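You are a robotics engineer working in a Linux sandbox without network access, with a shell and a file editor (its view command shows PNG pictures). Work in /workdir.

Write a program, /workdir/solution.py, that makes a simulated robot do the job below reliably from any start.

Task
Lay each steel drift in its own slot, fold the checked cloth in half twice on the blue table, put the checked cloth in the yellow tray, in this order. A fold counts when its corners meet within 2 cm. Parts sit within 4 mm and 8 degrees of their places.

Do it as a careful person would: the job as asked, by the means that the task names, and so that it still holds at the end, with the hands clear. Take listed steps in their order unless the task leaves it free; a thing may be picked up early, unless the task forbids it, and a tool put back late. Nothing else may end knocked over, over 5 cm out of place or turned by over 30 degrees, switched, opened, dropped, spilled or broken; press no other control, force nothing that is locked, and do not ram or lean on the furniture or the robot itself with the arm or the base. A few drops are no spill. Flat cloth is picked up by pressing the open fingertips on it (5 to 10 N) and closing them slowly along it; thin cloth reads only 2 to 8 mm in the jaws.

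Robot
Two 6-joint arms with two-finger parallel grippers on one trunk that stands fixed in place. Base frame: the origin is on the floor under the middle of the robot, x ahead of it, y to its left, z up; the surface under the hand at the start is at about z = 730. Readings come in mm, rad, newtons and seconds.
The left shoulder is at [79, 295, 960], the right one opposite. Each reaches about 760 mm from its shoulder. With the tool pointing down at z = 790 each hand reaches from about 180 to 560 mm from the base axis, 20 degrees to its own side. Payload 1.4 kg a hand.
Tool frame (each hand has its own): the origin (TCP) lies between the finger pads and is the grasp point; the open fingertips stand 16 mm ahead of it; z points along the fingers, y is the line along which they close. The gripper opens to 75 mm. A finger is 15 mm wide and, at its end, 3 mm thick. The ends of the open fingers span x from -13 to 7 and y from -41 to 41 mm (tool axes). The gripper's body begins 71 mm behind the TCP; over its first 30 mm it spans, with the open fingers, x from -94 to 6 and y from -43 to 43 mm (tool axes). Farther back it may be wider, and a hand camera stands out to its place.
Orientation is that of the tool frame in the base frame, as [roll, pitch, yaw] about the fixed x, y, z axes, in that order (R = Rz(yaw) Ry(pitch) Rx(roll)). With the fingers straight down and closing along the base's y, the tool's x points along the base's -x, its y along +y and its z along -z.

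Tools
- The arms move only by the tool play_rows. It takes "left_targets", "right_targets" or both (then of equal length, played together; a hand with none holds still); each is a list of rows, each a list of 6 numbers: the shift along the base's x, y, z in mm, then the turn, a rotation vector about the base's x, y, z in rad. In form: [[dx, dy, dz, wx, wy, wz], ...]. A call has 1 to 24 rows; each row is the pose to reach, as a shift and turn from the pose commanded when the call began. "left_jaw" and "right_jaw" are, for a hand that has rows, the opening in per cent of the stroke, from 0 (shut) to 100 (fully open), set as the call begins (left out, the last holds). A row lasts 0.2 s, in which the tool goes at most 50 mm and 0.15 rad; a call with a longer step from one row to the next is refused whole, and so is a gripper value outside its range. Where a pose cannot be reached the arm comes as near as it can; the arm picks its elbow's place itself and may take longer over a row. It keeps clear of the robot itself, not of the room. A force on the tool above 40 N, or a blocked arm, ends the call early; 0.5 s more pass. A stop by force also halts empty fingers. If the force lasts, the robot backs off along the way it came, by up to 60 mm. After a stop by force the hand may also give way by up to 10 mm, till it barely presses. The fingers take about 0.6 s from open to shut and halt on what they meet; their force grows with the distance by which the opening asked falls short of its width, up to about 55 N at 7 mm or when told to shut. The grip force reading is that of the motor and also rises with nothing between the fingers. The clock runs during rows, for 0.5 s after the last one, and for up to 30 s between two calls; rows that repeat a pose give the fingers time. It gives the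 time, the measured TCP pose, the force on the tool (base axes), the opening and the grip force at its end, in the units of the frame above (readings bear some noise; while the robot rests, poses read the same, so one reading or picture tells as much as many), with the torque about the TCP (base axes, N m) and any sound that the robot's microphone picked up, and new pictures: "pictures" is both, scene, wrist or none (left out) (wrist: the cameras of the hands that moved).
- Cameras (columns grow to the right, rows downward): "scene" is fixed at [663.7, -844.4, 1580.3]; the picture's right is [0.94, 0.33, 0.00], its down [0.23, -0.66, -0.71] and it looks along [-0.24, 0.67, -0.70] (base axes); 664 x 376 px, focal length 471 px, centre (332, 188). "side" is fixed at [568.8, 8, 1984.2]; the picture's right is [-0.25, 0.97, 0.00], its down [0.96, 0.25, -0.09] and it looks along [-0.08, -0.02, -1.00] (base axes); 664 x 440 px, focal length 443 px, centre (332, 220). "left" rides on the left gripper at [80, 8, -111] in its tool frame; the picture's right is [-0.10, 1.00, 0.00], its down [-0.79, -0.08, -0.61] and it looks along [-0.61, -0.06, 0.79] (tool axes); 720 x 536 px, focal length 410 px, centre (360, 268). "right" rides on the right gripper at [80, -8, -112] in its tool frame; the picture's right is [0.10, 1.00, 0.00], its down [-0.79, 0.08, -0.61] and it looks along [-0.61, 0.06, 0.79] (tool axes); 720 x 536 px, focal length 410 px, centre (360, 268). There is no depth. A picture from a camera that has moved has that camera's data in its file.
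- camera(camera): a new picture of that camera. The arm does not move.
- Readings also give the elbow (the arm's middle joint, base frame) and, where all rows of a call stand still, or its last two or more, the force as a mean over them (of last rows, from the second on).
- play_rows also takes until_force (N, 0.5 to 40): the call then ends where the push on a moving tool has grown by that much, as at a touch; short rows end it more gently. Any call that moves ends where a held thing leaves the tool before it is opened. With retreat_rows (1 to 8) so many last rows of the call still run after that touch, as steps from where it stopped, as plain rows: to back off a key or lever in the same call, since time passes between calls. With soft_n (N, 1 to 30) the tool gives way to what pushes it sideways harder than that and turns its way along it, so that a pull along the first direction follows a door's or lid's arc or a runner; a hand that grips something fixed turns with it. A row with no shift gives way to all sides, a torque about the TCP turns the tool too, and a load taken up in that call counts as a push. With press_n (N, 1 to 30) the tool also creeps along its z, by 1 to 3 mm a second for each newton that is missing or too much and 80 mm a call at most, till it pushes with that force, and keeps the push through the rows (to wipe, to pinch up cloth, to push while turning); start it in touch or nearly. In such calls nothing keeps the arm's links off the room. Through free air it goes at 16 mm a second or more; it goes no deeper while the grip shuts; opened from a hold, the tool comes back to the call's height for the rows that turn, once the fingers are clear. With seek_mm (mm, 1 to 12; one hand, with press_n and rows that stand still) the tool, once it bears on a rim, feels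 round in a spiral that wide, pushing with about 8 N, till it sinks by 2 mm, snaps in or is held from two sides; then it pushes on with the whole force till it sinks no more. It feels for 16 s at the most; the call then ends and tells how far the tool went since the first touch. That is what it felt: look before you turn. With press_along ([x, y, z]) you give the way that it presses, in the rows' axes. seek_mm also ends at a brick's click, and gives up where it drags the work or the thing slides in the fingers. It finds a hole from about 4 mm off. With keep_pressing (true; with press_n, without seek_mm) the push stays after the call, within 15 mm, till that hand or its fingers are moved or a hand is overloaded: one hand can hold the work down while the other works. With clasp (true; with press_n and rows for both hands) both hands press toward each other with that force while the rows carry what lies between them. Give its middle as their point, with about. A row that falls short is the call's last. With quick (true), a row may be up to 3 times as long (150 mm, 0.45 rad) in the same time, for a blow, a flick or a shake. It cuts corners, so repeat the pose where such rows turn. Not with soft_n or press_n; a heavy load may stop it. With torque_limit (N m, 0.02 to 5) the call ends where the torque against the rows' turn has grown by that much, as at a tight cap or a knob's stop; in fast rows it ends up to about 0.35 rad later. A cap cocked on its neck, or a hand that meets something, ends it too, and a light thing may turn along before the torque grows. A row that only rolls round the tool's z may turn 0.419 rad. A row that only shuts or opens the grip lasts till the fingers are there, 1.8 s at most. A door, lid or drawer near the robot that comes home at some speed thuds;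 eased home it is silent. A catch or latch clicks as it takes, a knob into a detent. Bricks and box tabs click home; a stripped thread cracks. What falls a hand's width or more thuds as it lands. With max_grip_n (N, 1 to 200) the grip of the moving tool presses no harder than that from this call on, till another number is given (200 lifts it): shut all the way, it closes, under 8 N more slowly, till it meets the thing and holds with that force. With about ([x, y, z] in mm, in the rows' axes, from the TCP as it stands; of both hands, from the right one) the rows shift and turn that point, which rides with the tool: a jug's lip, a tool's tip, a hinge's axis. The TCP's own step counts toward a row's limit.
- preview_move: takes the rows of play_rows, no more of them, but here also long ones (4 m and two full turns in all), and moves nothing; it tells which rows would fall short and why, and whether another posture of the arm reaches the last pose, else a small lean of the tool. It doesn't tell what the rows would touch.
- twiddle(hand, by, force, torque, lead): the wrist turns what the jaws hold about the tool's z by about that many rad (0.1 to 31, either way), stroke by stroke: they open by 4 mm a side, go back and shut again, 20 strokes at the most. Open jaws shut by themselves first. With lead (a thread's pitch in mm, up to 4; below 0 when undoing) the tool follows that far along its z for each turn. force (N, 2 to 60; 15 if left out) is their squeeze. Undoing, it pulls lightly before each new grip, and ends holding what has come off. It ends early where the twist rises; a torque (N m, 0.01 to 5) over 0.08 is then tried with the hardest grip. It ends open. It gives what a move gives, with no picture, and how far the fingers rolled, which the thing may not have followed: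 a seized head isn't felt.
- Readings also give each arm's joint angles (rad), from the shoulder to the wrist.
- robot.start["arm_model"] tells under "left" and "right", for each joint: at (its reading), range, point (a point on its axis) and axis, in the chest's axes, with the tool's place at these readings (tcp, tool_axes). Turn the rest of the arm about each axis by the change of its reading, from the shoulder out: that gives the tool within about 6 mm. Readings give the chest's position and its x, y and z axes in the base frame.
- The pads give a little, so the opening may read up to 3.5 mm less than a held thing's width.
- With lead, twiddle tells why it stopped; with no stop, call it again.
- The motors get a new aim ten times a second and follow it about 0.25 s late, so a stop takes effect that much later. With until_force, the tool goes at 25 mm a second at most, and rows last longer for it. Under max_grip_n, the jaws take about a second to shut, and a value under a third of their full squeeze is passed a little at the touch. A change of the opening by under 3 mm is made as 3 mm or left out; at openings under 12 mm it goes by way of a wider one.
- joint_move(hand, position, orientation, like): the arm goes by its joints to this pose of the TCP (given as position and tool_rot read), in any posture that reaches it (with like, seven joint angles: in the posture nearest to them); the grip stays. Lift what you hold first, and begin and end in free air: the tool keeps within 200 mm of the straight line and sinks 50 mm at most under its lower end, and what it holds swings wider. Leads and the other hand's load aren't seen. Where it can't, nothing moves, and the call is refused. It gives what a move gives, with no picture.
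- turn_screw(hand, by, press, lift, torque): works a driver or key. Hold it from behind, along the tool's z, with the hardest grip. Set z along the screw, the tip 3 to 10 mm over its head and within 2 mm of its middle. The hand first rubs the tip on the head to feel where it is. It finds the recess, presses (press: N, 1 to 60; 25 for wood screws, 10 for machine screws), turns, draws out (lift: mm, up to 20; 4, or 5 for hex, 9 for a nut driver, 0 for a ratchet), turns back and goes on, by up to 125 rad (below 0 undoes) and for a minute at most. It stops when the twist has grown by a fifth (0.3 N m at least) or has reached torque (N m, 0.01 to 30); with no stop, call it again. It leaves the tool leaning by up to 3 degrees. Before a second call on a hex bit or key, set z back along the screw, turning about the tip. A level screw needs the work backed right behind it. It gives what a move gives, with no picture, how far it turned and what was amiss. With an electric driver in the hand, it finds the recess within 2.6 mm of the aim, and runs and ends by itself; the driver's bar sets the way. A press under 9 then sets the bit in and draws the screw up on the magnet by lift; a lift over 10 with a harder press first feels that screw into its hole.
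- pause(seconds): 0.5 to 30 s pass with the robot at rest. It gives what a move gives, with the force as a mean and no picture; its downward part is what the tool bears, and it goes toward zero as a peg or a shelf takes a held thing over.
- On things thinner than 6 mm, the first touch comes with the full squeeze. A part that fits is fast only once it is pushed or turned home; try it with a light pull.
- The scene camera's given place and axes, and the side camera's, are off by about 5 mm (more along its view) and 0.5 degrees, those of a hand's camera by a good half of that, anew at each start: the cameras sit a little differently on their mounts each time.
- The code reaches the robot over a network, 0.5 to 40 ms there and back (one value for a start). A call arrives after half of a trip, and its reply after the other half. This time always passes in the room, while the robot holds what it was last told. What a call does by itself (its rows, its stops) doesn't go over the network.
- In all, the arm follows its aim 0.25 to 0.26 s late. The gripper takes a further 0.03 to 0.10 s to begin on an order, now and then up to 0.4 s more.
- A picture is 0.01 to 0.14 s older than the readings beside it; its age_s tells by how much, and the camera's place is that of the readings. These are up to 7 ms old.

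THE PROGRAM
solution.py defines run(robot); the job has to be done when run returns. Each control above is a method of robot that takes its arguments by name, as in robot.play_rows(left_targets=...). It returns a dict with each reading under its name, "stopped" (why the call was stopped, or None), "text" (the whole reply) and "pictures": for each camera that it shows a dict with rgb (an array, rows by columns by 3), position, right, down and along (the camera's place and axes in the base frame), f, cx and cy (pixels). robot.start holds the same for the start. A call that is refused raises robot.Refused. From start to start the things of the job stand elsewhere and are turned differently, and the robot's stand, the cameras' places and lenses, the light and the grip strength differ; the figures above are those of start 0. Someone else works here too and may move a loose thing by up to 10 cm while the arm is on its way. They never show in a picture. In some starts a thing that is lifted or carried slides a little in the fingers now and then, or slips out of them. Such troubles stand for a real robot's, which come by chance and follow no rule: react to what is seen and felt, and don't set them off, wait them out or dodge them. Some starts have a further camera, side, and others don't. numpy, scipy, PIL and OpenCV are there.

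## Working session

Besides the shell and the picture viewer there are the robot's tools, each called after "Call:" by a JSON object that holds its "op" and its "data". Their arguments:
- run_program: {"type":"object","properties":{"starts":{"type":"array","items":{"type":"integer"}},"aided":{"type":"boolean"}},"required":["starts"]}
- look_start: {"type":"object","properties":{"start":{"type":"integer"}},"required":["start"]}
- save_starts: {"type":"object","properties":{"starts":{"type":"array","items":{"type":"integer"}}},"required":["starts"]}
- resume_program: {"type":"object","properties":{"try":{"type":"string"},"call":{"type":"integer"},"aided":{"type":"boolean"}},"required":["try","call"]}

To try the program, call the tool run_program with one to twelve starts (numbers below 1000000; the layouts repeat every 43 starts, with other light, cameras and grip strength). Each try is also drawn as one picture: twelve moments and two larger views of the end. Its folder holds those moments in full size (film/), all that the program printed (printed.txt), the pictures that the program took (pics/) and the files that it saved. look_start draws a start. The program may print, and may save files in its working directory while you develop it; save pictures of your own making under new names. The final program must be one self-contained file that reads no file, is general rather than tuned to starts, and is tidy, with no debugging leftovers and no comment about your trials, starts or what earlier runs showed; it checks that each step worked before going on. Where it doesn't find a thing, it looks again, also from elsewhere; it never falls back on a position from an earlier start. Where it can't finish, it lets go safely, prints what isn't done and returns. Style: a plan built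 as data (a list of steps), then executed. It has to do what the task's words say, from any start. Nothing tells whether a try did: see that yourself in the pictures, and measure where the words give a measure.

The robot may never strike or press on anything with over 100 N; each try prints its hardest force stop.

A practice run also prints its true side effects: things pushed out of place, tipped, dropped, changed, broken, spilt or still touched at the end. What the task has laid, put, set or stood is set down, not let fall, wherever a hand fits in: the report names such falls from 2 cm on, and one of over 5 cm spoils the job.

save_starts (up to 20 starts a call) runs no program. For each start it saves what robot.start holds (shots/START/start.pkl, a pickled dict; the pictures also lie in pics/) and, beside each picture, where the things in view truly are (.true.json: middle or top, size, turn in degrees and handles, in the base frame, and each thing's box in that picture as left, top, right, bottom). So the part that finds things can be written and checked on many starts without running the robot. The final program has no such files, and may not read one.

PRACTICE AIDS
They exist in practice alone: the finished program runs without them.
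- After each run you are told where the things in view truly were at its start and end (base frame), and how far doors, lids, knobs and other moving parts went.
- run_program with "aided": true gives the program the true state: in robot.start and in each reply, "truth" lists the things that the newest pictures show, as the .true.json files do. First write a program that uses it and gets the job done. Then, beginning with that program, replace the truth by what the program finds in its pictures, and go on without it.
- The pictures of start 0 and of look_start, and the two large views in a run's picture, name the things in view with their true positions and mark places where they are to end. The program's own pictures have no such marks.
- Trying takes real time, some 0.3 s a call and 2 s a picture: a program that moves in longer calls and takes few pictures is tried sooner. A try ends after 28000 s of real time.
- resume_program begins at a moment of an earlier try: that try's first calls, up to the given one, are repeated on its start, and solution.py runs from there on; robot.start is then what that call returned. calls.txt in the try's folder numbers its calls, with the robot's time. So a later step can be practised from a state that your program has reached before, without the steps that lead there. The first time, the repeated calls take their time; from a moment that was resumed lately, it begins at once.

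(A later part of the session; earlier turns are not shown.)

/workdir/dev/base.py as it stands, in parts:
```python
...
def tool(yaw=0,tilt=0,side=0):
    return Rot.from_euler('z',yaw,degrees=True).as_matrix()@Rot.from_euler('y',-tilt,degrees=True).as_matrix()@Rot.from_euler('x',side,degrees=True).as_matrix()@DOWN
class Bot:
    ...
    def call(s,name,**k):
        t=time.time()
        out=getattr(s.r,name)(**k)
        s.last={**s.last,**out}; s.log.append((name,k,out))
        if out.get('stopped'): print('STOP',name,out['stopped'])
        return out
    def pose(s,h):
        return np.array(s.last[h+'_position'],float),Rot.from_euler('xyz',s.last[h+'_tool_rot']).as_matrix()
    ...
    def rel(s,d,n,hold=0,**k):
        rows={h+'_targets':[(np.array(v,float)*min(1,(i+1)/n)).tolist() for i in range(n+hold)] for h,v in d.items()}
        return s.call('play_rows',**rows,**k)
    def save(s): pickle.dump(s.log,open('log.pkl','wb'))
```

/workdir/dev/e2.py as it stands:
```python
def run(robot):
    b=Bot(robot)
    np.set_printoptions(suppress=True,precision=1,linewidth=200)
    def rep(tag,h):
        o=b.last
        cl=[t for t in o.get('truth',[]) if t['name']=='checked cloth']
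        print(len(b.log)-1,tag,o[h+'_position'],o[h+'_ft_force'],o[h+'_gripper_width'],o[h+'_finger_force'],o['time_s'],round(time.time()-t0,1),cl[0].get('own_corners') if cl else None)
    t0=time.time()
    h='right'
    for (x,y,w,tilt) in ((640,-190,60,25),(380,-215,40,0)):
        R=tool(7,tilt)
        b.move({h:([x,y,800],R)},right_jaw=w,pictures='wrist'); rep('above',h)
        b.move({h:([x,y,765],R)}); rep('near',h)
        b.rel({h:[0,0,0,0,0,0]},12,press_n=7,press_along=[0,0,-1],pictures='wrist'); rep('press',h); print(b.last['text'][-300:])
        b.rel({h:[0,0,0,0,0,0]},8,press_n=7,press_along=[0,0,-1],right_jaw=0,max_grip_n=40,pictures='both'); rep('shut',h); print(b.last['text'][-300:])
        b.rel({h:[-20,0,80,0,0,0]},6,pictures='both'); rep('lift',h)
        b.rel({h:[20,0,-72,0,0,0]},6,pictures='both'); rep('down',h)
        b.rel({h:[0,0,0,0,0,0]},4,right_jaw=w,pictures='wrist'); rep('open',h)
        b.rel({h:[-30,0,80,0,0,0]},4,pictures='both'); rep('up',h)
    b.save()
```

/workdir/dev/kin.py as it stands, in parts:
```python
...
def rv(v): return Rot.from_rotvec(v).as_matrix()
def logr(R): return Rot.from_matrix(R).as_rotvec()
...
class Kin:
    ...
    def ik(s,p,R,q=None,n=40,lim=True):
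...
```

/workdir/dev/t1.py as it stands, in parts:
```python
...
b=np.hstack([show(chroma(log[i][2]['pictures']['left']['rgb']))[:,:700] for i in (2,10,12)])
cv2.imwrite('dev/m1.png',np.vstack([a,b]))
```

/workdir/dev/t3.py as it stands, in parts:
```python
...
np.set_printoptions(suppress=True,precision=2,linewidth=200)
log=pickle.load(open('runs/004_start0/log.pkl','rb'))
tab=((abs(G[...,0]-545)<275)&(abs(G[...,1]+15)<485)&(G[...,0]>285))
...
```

Call:
{"op": "run_program", "data": {"starts": [26], "aided": true}}

```text
start 26: the program ran to its end; ended at 37 s after 16 calls; force stops 0; side effects: none; picture: runs/005_start26/film.png
truly, at the start (base frame, mm): long drift middle [446.0, 208.0, 738.0], turned -93.0 degrees; medium drift middle [337.0, 204.0, 738.0], turned 126.0 degrees; short drift middle [407.0, 221.0, 738.0], turned -88.0 degrees; stubby drift middle [419.0, 359.0, 738.0], turned 111.0 degrees; tiny drift middle [380.0, 104.0, 738.0], turned -170.0 degrees; checked cloth middle [485.0, -85.0, 731.0], its own corners [[312.0, 53.0, 731.0], [350.0, -260.0, 731.0], [662.0, -223.0, 731.0], [624.0, 91.0, 731.0]], 100% lying open; blue table top [545.0, -15.0, 730.0], turned -90.0 degrees; yellow tray top [488.0, -407.0, 734.0], turned -91.0 degrees
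truly, at the end (base frame, mm): long drift middle [446.0, 208.0, 738.0], turned -93.0 degrees; medium drift middle [337.0, 204.0, 738.0], turned 126.0 degrees; short drift middle [407.0, 221.0, 738.0], turned -88.0 degrees; stubby drift middle [419.0, 359.0, 738.0], turned 111.0 degrees; tiny drift middle [380.0, 104.0, 738.0], turned -170.0 degrees; checked cloth middle [505.0, -99.0, 731.0], its own corners [[332.0, 41.0, 731.0], [366.0, -272.0, 731.0], [680.0, -238.0, 731.0], [645.0, 76.0, 731.0]], 100% lying open; blue table top [545.0, -15.0, 730.0], turned -90.0 degrees; yellow tray top [488.0, -407.0, 734.0], turned -91.0 degrees; yellow tray middle [488.0, -407.0, 745.0], turned -91.0 degrees
90.1, 789.0] [0.6, -0.5, 0.5] 0.0 33.2 12.2 15.5 [[332.0, 47.0, 731.0], [359.0, -270.0, 731.0], [671.0, -244.0, 731.0], [648.0, 70.0, 731.0]]
6 down [647.2, -186.2, 750.4] [-5.0, -0.7, 6.1] 0.0 33.4 14.0 18.0 [[336.0, 42.0, 731.0], [369.0, -275.0, 731.0], [684.0, -241.0, 731.0], [649.0, 75.0, 731.0]]
7 open [650.1, -188.3, 751.2] [-1.2, -0.8, 5.5] 44.2 0.1 15.7 21.8 [[335.0, 42.0, 731.0], [375.0, -275.0, 731.0], [689.0, -222.0, 731.0], [649.0, 76.0, 731.0]]
8 up [604.2, -192.4, 794.8] [3.6, 1.0, -0.3] 44.2 0.1 17.1 24.5 [[333.0, 43.0, 731.0], [370.0, -274.0, 731.0], [681.0, -233.0, 731.0], [649.0, 75.0, 731.0]]
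9 above [382.0, -217.0, 805.8] [2.6, 0.5, -0.5] 30.4 0.0 18.9 26.0 [[333.0, 43.0, 731.0], [370.0, -274.0, 731.0], [681.0, -233.0, 731.0], [649.0, 75.0, 731.0]]
10 near [382.9, -213.1, 771.4] [-0.8, -0.2, 1.0] 30.4 0.2 19.8 26.4 [[333.0, 43.0, 731.0], [370.0, -274.0, 731.0], [681.0, -233.0, 731.0], [649.0, 75.0, 731.0]]
11 press [382.8, -212.5, 746.3] [-0.6, -2.1, 6.2] 30.4 0.2 22.8 29.9 [[333.0, 43.0, 731.0], [370.0, -274.0, 731.0], [681.0, -233.0, 731.0], [649.0, 75.0, 731.0]]
0.4
right_finger_force: 0.2
right_joint angles: [0.25, 0.703, 0.0, 1.869, 0.55, 1.574, 0.127]
right_elbow: [245.1, -253.3, 1160.9]
right joints allow a turn about the tool's z of: [1.92, -2.269]
chest position: [-0.0, 0.1, 959.9]
chest axes: [[1.0, 0.0, 0.0001], [0.0, 1.0, 0.0], [-0.0001, 0.0, 1.0]]
12 shut [382.5, -210.3, 745.7] [-1.3, 0.0, 7.4] 0.0 7.2 29.7 42.6 [[328.0, 33.0, 731.0], [371.0, -280.0, 731.0], [685.0, -235.0, 731.0], [642.0, 76.0, 731.0]]
_finger_force: 7.2
right_joint angles: [0.251, 0.703, 0.0, 1.869, 0.546, 1.566, 0.127]
right_elbow: [245.1, -252.0, 1161.0]
right joints allow a turn about the tool's z of: [1.92, -2.269]
chest position: [-0.0, 0.1, 959.9]
chest axes: [[1.0, 0.0, 0.0001], [0.0, 1.0, -0.0001], [-0.0001, 0.0001, 1.0]]
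13 lift [360.3, -212.1, 809.1] [0.3, 0.5, 0.3] 0.0 7.7 31.5 45.2 [[328.0, 33.0, 731.0], [371.0, -281.0, 731.0], [684.0, -236.0, 731.0], [642.0, 76.0, 731.0]]
14 down [376.3, -210.6, 746.5] [-2.4, -0.2, 3.6] 0.0 7.6 33.2 47.2 [[328.0, 33.0, 731.0], [372.0, -281.0, 731.0], [684.0, -236.0, 731.0], [642.0, 76.0, 731.0]]
15 open [375.4, -210.1, 747.4] [-0.4, 0.1, 3.0] 30.1 0.0 35.2 50.5 [[332.0, 40.0, 731.0], [364.0, -266.0, 731.0], [680.0, -239.0, 731.0], [645.0, 76.0, 731.0]]
16 up [350.7, -214.0, 817.6] [2.4, -0.2, -0.5] 30.1 0.0 36.6 52.6 [[332.0, 41.0, 731.0], [366.0, -272.0, 731.0], [680.0, -238.0, 731.0], [645.0, 76.0, 731.0]]
```

```bash
cd /workdir; head -c 2500 runs/005_start26/printed.txt; cat > dev/lm.py <<'E'
import pickle,sys,cv2,numpy as np
# usage: lm.py run ncols idx[:cam] ...
log=pickle.load(open(sys.argv[1]+'/log.pkl','rb'))
ims=[]
for a in sys.argv[3:]:
    i,_,cam=a.partition(':'); i=int(i)
    for c,p in log[i][2]['pictures'].items():
        if cam and c!=cam: continue
        if not cam and c in('scene','side'): continue
        im=np.zeros((400,640,3),np.uint8); r=p['rgb'][:,:,::-1]
        if c in('scene','side'):
            X=np.array([500,-130,730.]); q=X-p['position']; u=p['f']*(q@p['right'])/(q@p['along'])+p['cx']; v=p['f']*(q@p['down'])/(q@p['along'])+p['cy']
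            k=2.4; im=cv2.warpAffine(r,np.array([[k,0,320-k*u],[0,k,200-k*v]]),(640,400),flags=cv2.INTER_CUBIC)
        else: im=r[:400,40:680].copy()
        cv2.putText(im,f'{i} {c}',(5,25),0,0.9,(0,255,0),2); ims.append(im)
n=int(sys.argv[2])
while len(ims)%n: ims.append(ims[0]*0)
cv2.imwrite('dev/m1.png',np.vstack([np.hstack(ims[i:i+n]) for i in range(0,len(ims),n)]))
E
python3 dev/lm.py runs/005_start26 3 3 4 5 5:scene 6 7 11 12 13 12:scene 15 16
```

```text
1 above [645.2, -188.6, 808.5] [-3.4, -0.5, 0.3] 45.1 0.0 2.9 1.9 [[312.0, 53.0, 731.0], [350.0, -260.0, 731.0], [662.0, -223.0, 731.0], [624.0, 91.0, 731.0]]
2 near [632.7, -190.4, 753.7] [-1.5, 0.3, 0.0] 45.1 0.0 3.9 2.8 [[312.0, 53.0, 731.0], [350.0, -260.0, 731.0], [662.0, -223.0, 731.0], [624.0, 91.0, 731.0]]
3 press [645.0, -187.5, 751.0] [-1.0, 0.0, 4.5] 45.1 0.0 6.9 7.0 [[313.0, 47.0, 731.0], [364.0, -268.0, 731.0], [676.0, -218.0, 731.0], [625.0, 97.0, 731.0]]
5.1
right_finger_force: 0.0
right_joint angles: [0.192, 1.363, 0.0, 0.56, 0.761, 1.59, 0.061]
right_elbow: [332.9, -247.0, 1013.9]
right joints allow a turn about the tool's z of: [1.92, -2.094]
chest position: [-0.0, 0.1, 959.9]
chest axes: [[1.0, 0.0, 0.0001], [0.0, 1.0, 0.0], [-0.0001, 0.0, 1.0]]
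4 shut [653.7, -184.2, 750.2] [0.0, 0.1, 6.8] 0.0 33.2 10.4 12.7 [[334.0, 41.0, 731.0], [373.0, -276.0, 731.0], [686.0, -234.0, 731.0], [647.0, 79.0, 731.0]]

right_finger_force: 33.2
right_joint angles: [0.192, 1.368, 0.0, 0.564, 0.712, 1.581, 0.059]
right_elbow: [333.9, -246.9, 1013.0]
right joints allow a turn about the tool's z of: [1.92, -2.094]
chest position: [-0.1, 0.1, 959.9]
chest axes: [[1.0, 0.0, 0.0002], [0.0, 1.0, 0.0], [-0.0002, 0.0, 1.0]]
5 lift [613.4, -190.1, 789.0] [0.6, -0.5, 0.5] 0.0 33.2 12.2 15.5 [[332.0, 47.0, 731.0], [359.0, -270.0, 731.0], [671.0, -244.0, 731.0], [648.0, 70.0, 731.0]]
6 down [647.2, -186.2, 750.4] [-5.0, -0.7, 6.1] 0.0 33.4 14.0 18.0 [[336.0, 42.0, 731.0], [369.0, -275.0, 731.0], [684.0, -241.0, 731.0], [649.0, 75.0, 731.0]]
7 open [650.1, -188.3, 751.2] [-1.2, -0.8, 5.5] 44.2 0.1 15.7 21.8 [[335.0, 42.0, 731.0], [375.0, -275.0, 731.0], [689.0, -222.0, 731.0], [649.0, 76.0, 731.0]]
8 up [604.2, -192.4, 794.8] [3.6, 1.0, -0.3] 44.2 0.1 17.1 24.5 [[333.0, 43.0, 731.0], [370.0, -274.0, 731.0], [681.0, -233.0, 731.0], [649.0, 75.0, 731.0]]
9 above [382.0, -217.0, 805.8] [2.6, 0.5, -0.5] 30.4 0.0 18.9 26.0 [[333.0, 43.0, 731.0], [370.0, -274.0, 731.0], [681.0, -233.0, 731.0], [649.0, 75.0, 731.0]]
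10 near [382.9, -213.1, 771.4] [-0.8, -0.2, 1.0] 30.4 0.2 19.8 26.4 [[333.0, 43.0, 731.0], [370.0, -274.0, 731.0], [681.0, -233.0, 731.0], [649.0, 75.0, 731.0]]
11 press [382.8, -212.5, 746.3] [-0.6, -2.1, 6.2] 30.4 0.2 22.8 29.9 [[333.0, 43.0, 731.0], [370.0, -274.0, 731.0], [681.0, -233.0, 731.0], [649.0, 75.0, 731.0]]
0.4
right_finger_force: 0.2
right_joint angles: [0.25, 0.703, 0.0, 1.869, 0.55, 1.574, 0.127]
right_elbow: [245.1, -253.3, 1160.9]
right joints all
```

View /workdir/dev/m1.png

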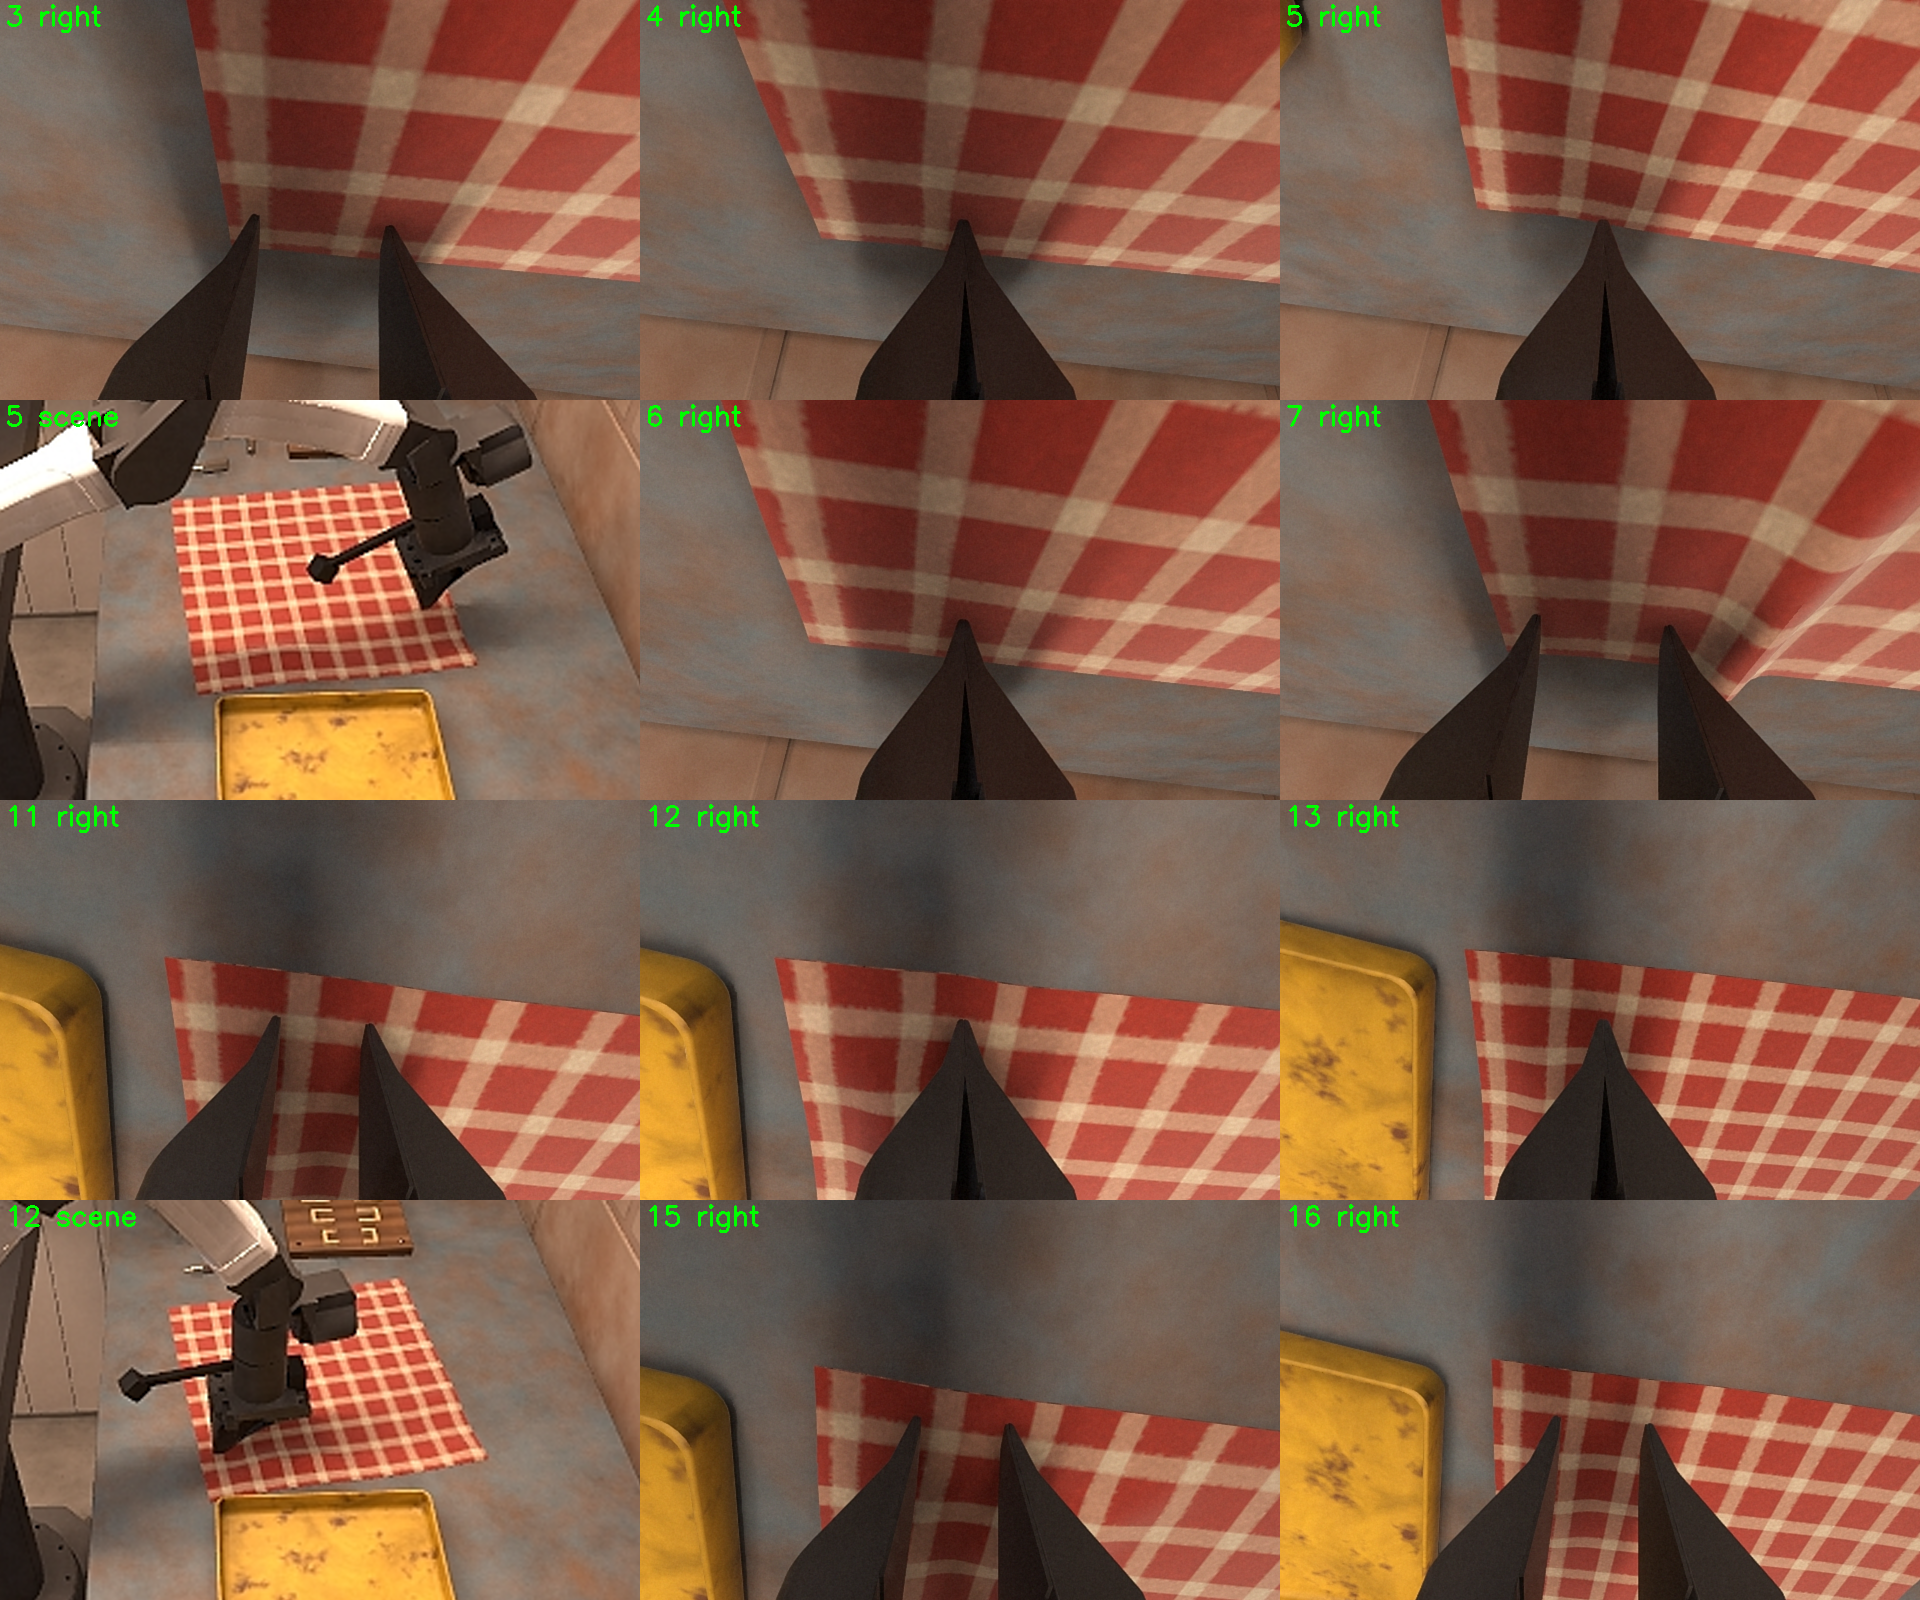

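```bash
cd /workdir; cat > dev/e3.py <<'E'
def run(robot):
    b=Bot(robot)
    rng=np.random.default_rng(1)
    K={h:Kin(robot.start,h) for h in('left','right')}
    cmd={h:b.pose(h) for h in K}
    cm=[]
    def go(h,p,R,pic=True,hold=0,**k):
        p=np.array(p,float); p0,R0=cmd[h]
        d=np.r_[p-p0,logr(R@R0.T)]
        n=max(1,int(np.ceil(np.linalg.norm(d[:3])/40)),int(np.ceil(np.linalg.norm(d[3:])/0.14)))
        o=b.rel({h:d},n,hold,pictures='wrist' if pic else 'none',**k); cmd[h]=(p,R)
        o['cmd']=(h,p,R)
        if 'reach' in o['text']: print('REACH',len(b.log)-1)
    def ok(h,p,R):
        p0,R0=cmd[h]; q=np.array(b.last[h+'_joint angles'])[J]
        if np.linalg.norm(logr(R@R0.T))>2.5: return False
        for t in np.linspace(0.1,1,10):
            q,e=K[h].ik(p0+t*(p-p0),rv(t*logr(R@R0.T))@R0,q)
            if e>1 or (q-K[h].lim[:,0]).min()<0.1 or (K[h].lim[:,1]-q).min()<0.1 or q[2]<0.35: return False
        return True
    go('left',[280,380,950],tool(0,0),False); go('right',[280,-380,950],tool(0,0),False)
    b.call('camera',camera='scene'); b.call('camera',camera='side')
    for h,ys,N in(('left',(120,380),18),('right',(-300,-20),12)):
        n=0
        while n<N:
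            p=np.array([rng.uniform(300,640),rng.uniform(*ys),rng.uniform(805,900)])
            R=tool(rng.uniform(-90,90)*(rng.random()<0.7),rng.uniform(0,30))
            if ok(h,p,R): go(h,p,R,hold=n%2*2); n+=1
        if h=='left':
            go(h,[450,250,850],tool(0,20))
            go(h,[600,250,800],tool(0,25))
            for w in (100,70,40,22,0): go(h,[600,250,800],tool(0,25),hold=4,left_jaw=w)
            for ax in range(3):
                for s in list(range(2,17,2))+list(range(14,-1,-2)):
                    p=np.array([600,250,800.]); p[ax]+=s
                    go(h,p,tool(0,25),False)
            go(h,[280,380,950],tool(0,0),False)
    b.save()
E
cat dev/base.py dev/kin.py dev/e3.py > solution.py
```

```text
(no output)
```

Call:
{"op": "run_program", "data": {"starts": [26,6,1], "aided": true}}

```text
start 26: the program ran to its end; ended at 123 s after 90 calls; force stops 0; side effects: none; picture: runs/006_start26/film.png
truly, at the start (base frame, mm): long drift middle [446.0, 208.0, 738.0], turned -93.0 degrees; medium drift middle [337.0, 204.0, 738.0], turned 126.0 degrees; short drift middle [407.0, 221.0, 738.0], turned -88.0 degrees; stubby drift middle [419.0, 359.0, 738.0], turned 111.0 degrees; tiny drift middle [380.0, 104.0, 738.0], turned -170.0 degrees; checked cloth middle [485.0, -85.0, 731.0], its own corners [[312.0, 53.0, 731.0], [350.0, -260.0, 731.0], [662.0, -223.0, 731.0], [624.0, 91.0, 731.0]], 100% lying open; blue table top [545.0, -15.0, 730.0], turned -90.0 degrees; yellow tray top [488.0, -407.0, 734.0], turned -91.0 degrees
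truly, at the end (base frame, mm): long drift middle [446.0, 208.0, 738.0], turned -93.0 degrees; medium drift middle [337.0, 204.0, 738.0], turned 126.0 degrees; short drift middle [407.0, 221.0, 738.0], turned -88.0 degrees; stubby drift middle [419.0, 359.0, 738.0], turned 111.0 degrees; tiny drift middle [380.0, 104.0, 738.0], turned -170.0 degrees; checked cloth middle [485.0, -85.0, 731.0], its own corners [[312.0, 53.0, 731.0], [350.0, -260.0, 731.0], [662.0, -223.0, 731.0], [624.0, 91.0, 731.0]], 100% lying open; blue table top [545.0, -15.0, 730.0], turned -90.0 degrees; yellow tray top [488.0, -407.0, 734.0], turned -91.0 degrees; yellow tray middle [488.0, -407.0, 745.0], turned -91.0 degrees

start 6: the program ran to its end; ended at 123 s after 90 calls; force stops 0; side effects: none; picture: runs/006_start6/film.png
truly, at the start (base frame, mm): long drift middle [272.0, 142.0, 738.0], turned 101.0 degrees; medium drift middle [303.0, 372.0, 738.0], turned 98.0 degrees; short drift middle [369.0, 146.0, 738.0], turned 103.0 degrees; stubby drift middle [476.0, 326.0, 738.0], turned -89.0 degrees; tiny drift middle [366.0, 306.0, 738.0], turned 103.0 degrees; checked cloth middle [485.0, -85.0, 731.0], its own corners [[312.0, 53.0, 731.0], [350.0, -260.0, 731.0], [662.0, -223.0, 731.0], [624.0, 91.0, 731.0]], 100% lying open; blue table top [545.0, -15.0, 730.0], turned -90.0 degrees; yellow tray top [534.0, -403.0, 734.0], turned -94.0 degrees
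truly, at the end (base frame, mm): long drift middle [272.0, 142.0, 738.0], turned 101.0 degrees; medium drift middle [303.0, 372.0, 738.0], turned 98.0 degrees; short drift middle [369.0, 146.0, 738.0], turned 103.0 degrees; stubby drift middle [476.0, 326.0, 738.0], turned -89.0 degrees; tiny drift middle [366.0, 306.0, 738.0], turned 103.0 degrees; checked cloth middle [485.0, -85.0, 731.0], its own corners [[312.0, 53.0, 731.0], [350.0, -260.0, 731.0], [662.0, -223.0, 731.0], [624.0, 91.0, 731.0]], 100% lying open; blue table top [545.0, -15.0, 730.0], turned -90.0 degrees; yellow tray top [534.0, -403.0, 734.0], turned -94.0 degrees; yellow tray middle [534.0, -403.0, 745.0], turned -94.0 degrees

start 1: the program ran to its end; ended at 121 s after 90 calls; force stops 0; side effects: none; picture: runs/006_start1/film.png
truly, at the start (base frame, mm): long drift middle [380.0, 444.0, 738.0], turned -85.0 degrees; medium drift middle [303.0, 175.0, 738.0], turned 106.0 degrees; short drift middle [384.0, 268.0, 738.0], turned -103.0 degrees; stubby drift middle [452.0, 263.0, 738.0], turned 90.0 degrees; tiny drift middle [380.0, 159.0, 738.0], turned 161.0 degrees; checked cloth middle [485.0, -35.0, 731.0], its own corners [[312.0, 103.0, 731.0], [350.0, -210.0, 731.0], [662.0, -173.0, 731.0], [625.0, 141.0, 731.0]], 100% lying open; blue table top [545.0, 35.0, 730.0], turned -90.0 degrees; yellow tray top [429.0, -353.0, 734.0], turned -86.0 degrees; yellow tray middle [429.0, -353.0, 745.0], turned -86.0 degrees
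truly, at the end (base frame, mm): long drift middle [380.0, 444.0, 738.0], turned -85.0 degrees; medium drift middle [303.0, 175.0, 738.0], turned 106.0 degrees; short drift middle [384.0, 268.0, 738.0], turned -103.0 degrees; stubby drift middle [452.0, 263.0, 738.0], turned 90.0 degrees; tiny drift middle [380.0, 159.0, 738.0], turned 161.0 degrees; checked cloth middle [485.0, -35.0, 731.0], its own corners [[312.0, 103.0, 731.0], [350.0, -210.0, 731.0], [662.0, -173.0, 731.0], [625.0, 141.0, 731.0]], 100% lying open; blue table top [545.0, 35.0, 730.0], turned -90.0 degrees; yellow tray top [429.0, -353.0, 734.0], turned -86.0 degrees; yellow tray middle [429.0, -353.0, 745.0], turned -86.0 degrees
```

```bash
cd /workdir; cat > dev/t4.py <<'E'
import sys,time; sys.path.insert(0,'dev')
from kin import *; import pickle
np.set_printoptions(suppress=True,precision=1,linewidth=200)
for run in sys.argv[1:]:
  log=pickle.load(open(run+'/log.pkl','rb'))
  K={h:Kin(log[0][2],h) for h in('left','right')}; prev={}
  for i,(n,a,o) in enumerate(log):
    if 'cmd' not in o: continue
    h,p,R=o['cmd']; k=K[h]
    P=np.array(o[h+'_position']); RR=Rot.from_euler('xyz',o[h+'_tool_rot']).as_matrix()
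    q0,_=k.ik(P,RR,np.array(o[h+'_joint angles'])[J],lim=False); q1,_=k.ik(p,R,q0,lim=False)
    if i<76: print(i,h[0],'dp',P-p,'q-cmd',(q0-q1)*1000,'step',(q1-prev.get(h,q1))*1000,o[h+'_ft_force']); prev[h]=q1
E
python3 dev/t4.py runs/006_start26
```

```text
1 l dp [ 0.6  0.9 -1.5] q-cmd [ 0.9  0.4  5.2 -9.5  5.7  1.5] step [0. 0. 0. 0. 0. 0.] [-1.4, -0.9, 0.5]
2 r dp [-5.   1.2 -1.6] q-cmd [  3.4 -15.7  23.3  -4.6   7.7   5. ] step [0. 0. 0. 0. 0. 0.] [-0.5, 0.2, -1.2]
5 l dp [0.8 0.5 2.1] q-cmd [-2.6 -6.9  3.  -4.9 -4.9 -7.1] step [ 119.3  653.5 -372.1 -355.7  209.  1521. ] [-2.7, -0.2, -0.7]
6 l dp [-1.2  1.7  4.2] q-cmd [ -2.8 -32.4  46.1 -24.9   1.6   5.1] step [  316.4   383.6  -841.9   253.4  -169.8 -1090.8] [-2.8, 1.0, 0.1]
7 l dp [ 4.9 -0.8 -1.7] q-cmd [  6.   22.2 -25.5   6.9   7.6   5.3] step [-207.3 -646.1 1202.3 -483.6  -83.3 -343.4] [1.5, -0.2, 1.0]
8 l dp [ 0.2  2.5 -5.9] q-cmd [ -7.1  15.5   7.1 -14.1   1.8   4.6] step [ 362.6 -376.   338.3 -236.1 -145.2 -139.3] [1.6, 0.0, -0.4]
9 l dp [3.3 1.1 7.7] q-cmd [ -1.4 -15.4   4.8 -12.2   0.3   0. ] step [ -363.6  1071.4 -1601.6   629.7  -155.2  -354.1] [-4.1, -0.4, -0.3]
10 l dp [-4.1  0.7 -0.4] q-cmd [  0.6 -13.2  22.6  -7.3  -5.   -1.8] step [ 496.  -473.4  798.5  -83.5  805.7 1966.4] [-0.3, 0.8, 0.7]
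11 l dp [ 1.6 -0.4 -0.9] q-cmd [ 4.5 11.1 -7.8 -1.4  5.2  6.4] step [ -384.3  -617.9   902.2  -258.7  -893.9 -2570.8] [-0.2, 0.0, -0.2]
12 l dp [0.8 1.2 3.8] q-cmd [ -4.1 -12.3   6.2  -6.1  -3.6  -1.7] step [ 219.4  545.5 -862.    51.3  544.3 1577.7] [-1.5, 0.5, -0.5]
13 l dp [-2.7 -2.3 -0.6] q-cmd [ 5.1 -1.2  1.9  9.1 -5.1 -4.6] step [-305.7 -535.4  762.7 -131.8  202.8  542.6] [-1.1, 0.4, -0.6]
14 l dp [-0.8  3.2  1.5] q-cmd [ -5.9 -20.7  21.4 -13.9   2.7  -0.8] step [ 519.2  247.3 -374.2  190.  -201.7 -350. ] [-1.1, -0.1, 0.3]
15 l dp [-1.8  3.9  2. ] q-cmd [ -4.3 -21.5  24.1 -10.6   5.   -5.4] step [  -9.1  224.  -234.1   98.5  -46.2   -1. ] [-2.1, 1.2, -0.1]
16 l dp [-0.7 -1.8 -2.3] q-cmd [ 3.9 10.  -2.7  1.6 -3.8 -6.7] step [-427.8 -282.3  320.7   74.6  185.3 1030.9] [0.2, -0.3, -1.0]
17 l dp [-1.5  0.1 -1.3] q-cmd [2.4 4.4 0.7 3.9 5.6 8.4] step [   1.2  -81.3  282.2 -348.5  -98.6 -758.1] [1.7, -0.2, 0.1]
18 l dp [2.5 1.  6.1] q-cmd [-2.1 -8.3 -8.1  4.4  5.9  6.4] step [  255.8   814.4 -1265.6   379.2  -141.5  -689. ] [-3.7, 1.1, 0.2]
19 l dp [ 1.5  1.4 -4.9] q-cmd [ -1.2  19.8 -13.6   2.6   3.9  -2.4] step [-372.4 -249.6  306.6   11.8 -103.3 -538.9] [2.5, -0.8, 0.6]
20 l dp [-0.5  0.3 -2.6] q-cmd [-2.4 11.6 -3.3  1.6 -5.1 -3.4] step [ 501.2 -511.6  949.7 -567.    45.   340.5] [0.5, -0.2, -0.9]
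21 l dp [-4.1 -0.2  3.5] q-cmd [  0.9 -40.5  63.1 -30.4  -3.9 -10.4] step [ -326.    897.2 -1396.3   728.2    51.1   214.5] [-3.2, 0.2, -0.2]
22 l dp [-0.1 -0.8 -3.6] q-cmd [ 1.7 14.1 -8.3  3.7 -1.4 -3.6] step [-209.2 -371.7  597.2 -214.    47.9  670.1] [2.8, -0.3, 0.0]
23 l dp [-0.9  1.4 -4.7] q-cmd [-2.2 13.  -0.3 -1.   3.6  4.7] step [ 241.6 -300.2  417.6 -405.7   -7.  -609.2] [-0.4, -0.2, -0.7]
24 l dp [-1.6 -0.7  2.9] q-cmd [  2.8 -21.5  31.6 -20.3   5.3   5.3] step [ -35.   563.9 -732.2   80.    -4.   -36.2] [-3.4, -0.1, -0.2]
25 l dp [-1.5 -0.6  3. ] q-cmd [  2.6 -22.3  32.8 -21.8   5.3   5.1] step [-0. -0.  0. -0. -0. -0.] [-2.4, 0.0, 0.3]
26 l dp [-1.2 -0.6  3.1] q-cmd [  2.9 -22.   32.1 -22.4   5.3   0.7] step [ 0.  0. -0.  0.  0.  0.] [-0.7, 0.0, 0.5]
27 l dp [-1.2 -0.6  3. ] q-cmd [  2.9 -21.8  32.2 -22.7   5.3   0.7] step [-0. -0.  0. -0. -0. -0.] [-1.0, -0.4, -0.4]
28 l dp [-1.2 -0.6  3. ] q-cmd [  2.9 -21.8  32.2 -22.7   5.3   0.7] step [0. 0. 0. 0. 0. 0.] [-1.1, 0.7, -0.3]
29 l dp [-1.2 -0.6  3. ] q-cmd [  2.9 -21.8  32.3 -22.7   5.3   0.7] step [ 0. -0.  0. -0. -0. -0.] [-1.6, -0.1, -1.0]
30 l dp [-1.6 -0.6  3.5] q-cmd [  3.  -24.6  35.6 -23.2   5.3   0.7] step [ -0.4   9.5 -18.    8.5  -0.2  -0.3] [-3.1, 0.4, -0.3]
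31 l dp [-0.4 -1.1  3. ] q-cmd [  3.7 -19.4  28.1 -21.9   5.7   1.4] step [ -0.4   9.6 -18.4   8.7  -0.2  -0.3] [-2.6, 0.0, 0.1]
32 l dp [-0.1 -1.3  4.2] q-cmd [  4.1 -21.8  28.4 -21.8   6.    1.6] step [ -0.4   9.8 -18.8   8.9  -0.2  -0.3] [-1.7, 0.0, 0.9]
33 l dp [-0.1 -1.5  4.5] q-cmd [  4.4 -22.4  28.4 -21.2   6.2   1.9] step [ -0.4  10.  -19.2   9.2  -0.2  -0.3] [-2.9, 0.5, -0.1]
34 l dp [ 0.5 -1.7  4.3] q-cmd [  4.6 -17.1  18.7 -14.8   6.1   2.2] step [ -0.4  10.2 -19.6   9.4  -0.2  -0.3] [-3.1, -0.5, 0.5]
35 l dp [ 1.2 -1.2  5.7] q-cmd [  3.7 -17.9  15.1 -12.4   6.3   2.3] step [ -0.4  10.5 -20.1   9.6  -0.2  -0.3] [-2.3, 0.5, -1.0]
36 l dp [ 2.1 -1.8  4.9] q-cmd [  4.6 -11.9   7.1 -10.3   6.8   3.2] step [ -0.4  10.7 -20.6   9.9  -0.2  -0.3] [-2.1, 0.6, -0.1]
37 l dp [ 1.4 -1.7  5.4] q-cmd [  4.5 -16.5  13.9 -12.5   6.7   3.1] step [ -0.4  11.  -21.2  10.2  -0.2  -0.3] [-3.2, 1.2, -0.3]
38 l dp [ 1.3 -1.9  3. ] q-cmd [ 5.4 -5.3  0.1 -2.7  8.8  4.9] step [  0.4 -11.   21.2 -10.2   0.2   0.3] [3.2, -0.3, -0.5]
39 l dp [ 1.4 -1.2  0.1] q-cmd [ 3.9  4.3 -7.8  0.5  7.3  2.8] step [  0.4 -10.7  20.6  -9.9   0.2   0.3] [3.8, -0.5, -1.1]
40 l dp [-1.8 -0.6 -7.8] q-cmd [ 3.  18.4 -7.2  3.7  5.9  1.9] step [  0.4 -10.5  20.1  -9.6   0.2   0.3] [2.2, -1.0, -0.6]
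41 l dp [-2.1 -0.6 -9.4] q-cmd [ 3.  22.5 -9.   4.5  5.6  2. ] step [  0.4 -10.2  19.6  -9.4   0.2   0.3] [3.0, -0.1, -0.3]
42 l dp [-1.4 -1.5 -8.3] q-cmd [  4.6  21.5 -10.8   4.2   5.7   1.5] step [  0.4 -10.   19.2  -9.2   0.2   0.3] [4.7, -1.5, -0.9]
43 l dp [-1.7 -0.4 -8.2] q-cmd [ 2.6 20.4 -9.1  4.7  5.6  1.6] step [ 0.4 -9.8 18.8 -8.9  0.2  0.3] [1.9, -0.3, -0.7]
44 l dp [-1.8 -0.7 -7.6] q-cmd [ 3.2 19.1 -9.1  5.9  5.9  2.1] step [ 0.4 -9.6 18.4 -8.7  0.2  0.3] [2.4, 0.0, -0.1]
45 l dp [-1.8 -0.2 -8.4] q-cmd [ 2.3 20.  -7.3  3.2  5.5  1.3] step [ 0.4 -9.5 18.  -8.6  0.2  0.3] [2.1, 0.6, -0.4]
46 l dp [-2.2 -1.2 -8.4] q-cmd [ 4.3 17.6 -2.4 -0.2  6.5  3.1] step [-3.9 -0.9  1.8 -1.  -1.6 -3.5] [4.2, 0.0, -0.5]
47 l dp [-2.9 -1.5 -8.5] q-cmd [ 5.2 14.6  3.7 -3.2  7.7  5.8] step [-3.9 -0.9  1.7 -1.  -1.6 -3.5] [1.9, -0.3, -0.2]
48 l dp [-2.8 -1.2 -8.3] q-cmd [ 5.2 14.8  2.5 -2.1  9.8  5.9] step [-3.9 -0.9  1.7 -0.9 -1.6 -3.5] [1.7, 0.7, -0.7]
49 l dp [-2.7 -1.  -8.6] q-cmd [ 4.8 17.6 -2.1  1.6  9.5  5.5] step [-3.9 -0.8  1.6 -0.9 -1.6 -3.5] [1.3, 0.6, -0.9]
50 l dp [-2.5 -0.6 -8.1] q-cmd [ 4.  15.6  0.3 -0.7  9.4  4.7] step [-3.9 -0.8  1.5 -0.8 -1.6 -3.5] [1.8, 0.7, -0.4]
51 l dp [-2.7 -0.5 -8.3] q-cmd [ 3.8 14.8  2.5 -2.3  9.4  4.5] step [-3.9 -0.7  1.4 -0.8 -1.6 -3.5] [2.1, 0.9, -0.6]
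52 l dp [-2.7 -0.4 -8.4] q-cmd [ 3.6 14.9  2.8 -2.7  9.4  4.3] step [-3.9 -0.7  1.4 -0.8 -1.6 -3.5] [1.6, 0.0, -0.8]
53 l dp [-2.6 -1.2 -8.3] q-cmd [ 5.2 15.5  1.3 -1.7 10.1  5.7] step [-3.9 -0.7  1.3 -0.7 -1.6 -3.5] [1.4, 0.1, -1.2]
54 l dp [-2.8 -0.4 -8.3] q-cmd [ 3.5 14.3  3.6 -3.   8.4  2.2] step [ 3.9  0.7 -1.3  0.7  1.6  3.5] [1.0, -0.8, -0.7]
55 l dp [-3.   1.2 -8.4] q-cmd [ 0.4 14.9  2.3 -0.4  7.  -0.6] step [ 3.9  0.7 -1.4  0.8  1.6  3.5] [-1.2, -0.1, -0.3]
56 l dp [-2.9  1.9 -8.2] q-cmd [-1.  11.8  8.2 -6.2  5.7 -3.8] step [ 3.9  0.7 -1.4  0.8  1.6  3.5] [1.6, 0.1, 0.4]
57 l dp [-2.9  2.6 -8. ] q-cmd [-2.4 11.2  8.5 -6.   5.1 -5. ] step [ 3.9  0.8 -1.5  0.8  1.6  3.5] [1.4, -0.1, -1.0]
58 l dp [-3.1  2.2 -7.9] q-cmd [-2.  10.1 10.2 -6.7  3.4 -6.4] step [ 3.9  0.8 -1.6  0.9  1.6  3.5] [0.6, 0.4, -0.4]
59 l dp [-3.   1.7 -8. ] q-cmd [-1.7 10.7  9.4 -6.6  1.5 -6.1] step [ 3.9  0.9 -1.7  0.9  1.6  3.5] [1.5, 0.3, -0.2]
60 l dp [-3.4  2.  -7.8] q-cmd [-2.8  8.2 13.3 -8.3 -1.  -7.2] step [ 3.9  0.9 -1.7  1.   1.6  3.5] [3.5, 0.1, -0.5]
61 l dp [-3.8  2.5 -7.9] q-cmd [ -3.7   6.3  17.5 -10.5  -1.4  -8. ] step [ 3.9  0.9 -1.8  1.   1.6  3.5] [1.0, -0.4, 0.1]
62 l dp [-4.2  2.1 -9.2] q-cmd [ -2.8   8.4  18.3 -11.3  -0.4  -5.2] step [ 0.  -2.8 -3.   5.8  0.  -0. ] [0.9, 0.3, -0.7]
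63 l dp [ -4.8   1.8 -11.4] q-cmd [ -2.3  10.7  22.5 -15.9  -1.2  -6.5] step [-0.  -2.7 -3.1  5.8 -0.  -0. ] [-0.6, 0.2, -0.6]
64 l dp [ -4.5   1.6 -11.5] q-cmd [ -2.   14.1  15.9 -10.7  -1.2  -6.2] step [ 0.  -2.7 -3.2  5.9 -0.   0. ] [-1.4, 0.4, -1.1]
65 l dp [ -4.4   0.9 -11.9] q-cmd [ -0.7  15.3  15.4 -11.3  -0.7  -4.9] step [ 0.  -2.6 -3.3  5.9  0.  -0. ] [-0.2, 0.8, -0.6]
66 l dp [ -3.6   0.9 -10.4] q-cmd [ -0.6  11.5  17.4 -14.5   0.6  -3.2] step [ 0.  -2.6 -3.4  5.9  0.   0. ] [0.5, 0.8, -0.1]
67 l dp [ -4.9   1.  -11.4] q-cmd [ -0.8  11.7  20.1 -12.4  -0.7  -5. ] step [-0.  -2.5 -3.5  6.  -0.  -0. ] [-1.7, 0.2, -0.5]
68 l dp [ -4.4   0.7 -12. ] q-cmd [ -0.3  14.7  16.7 -12.1  -0.5  -4.6] step [ 0.  -2.5 -3.6  6.   0.  -0. ] [-1.3, -1.5, -1.4]
69 l dp [ -3.7   0.7 -11.7] q-cmd [ -0.3  15.3  14.8 -12.7   0.1  -3.8] step [ 0.  -2.4 -3.6  6.   0.   0. ] [2.2, 0.5, -1.0]
70 l dp [ -3.8   0.7 -10.1] q-cmd [-0.3 12.9 12.7 -8.3  0.1 -3.7] step [ 0.   2.4  3.6 -6.   0.   0. ] [0.5, -0.5, -0.4]
71 l dp [-3.3  0.4 -8.1] q-cmd [ 0.3 10.9  8.8 -4.3  0.9 -2.4] step [ 0.   2.5  3.5 -6.   0.   0. ] [0.9, 0.1, -0.8]
72 l dp [-3.5  1.6 -6.3] q-cmd [-2.7  9.1  4.5  3.6 -2.5 -5. ] step [-0.   2.5  3.5 -6.  -0.   0. ] [-1.9, 0.4, -0.6]
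73 l dp [-2.8  0.9 -4.1] q-cmd [-1.4  6.7  0.6  6.9 -1.7 -3.9] step [ 0.   2.6  3.4 -5.9  0.   0. ] [0.8, 0.0, 0.2]
74 l dp [-2.2  0.8 -2.1] q-cmd [-1.2  4.9 -3.7 11.1 -1.5 -3.9] step [ 0.   2.6  3.3 -5.9  0.   0. ] [-0.4, 0.7, -0.2]
75 l dp [-0.8  0.9  0.2] q-cmd [-1.5  1.1 -4.3  8.4 -1.  -4.4] step [ 0.   2.7  3.2 -5.9  0.  -0. ] [0.3, 0.0, -0.1]
```

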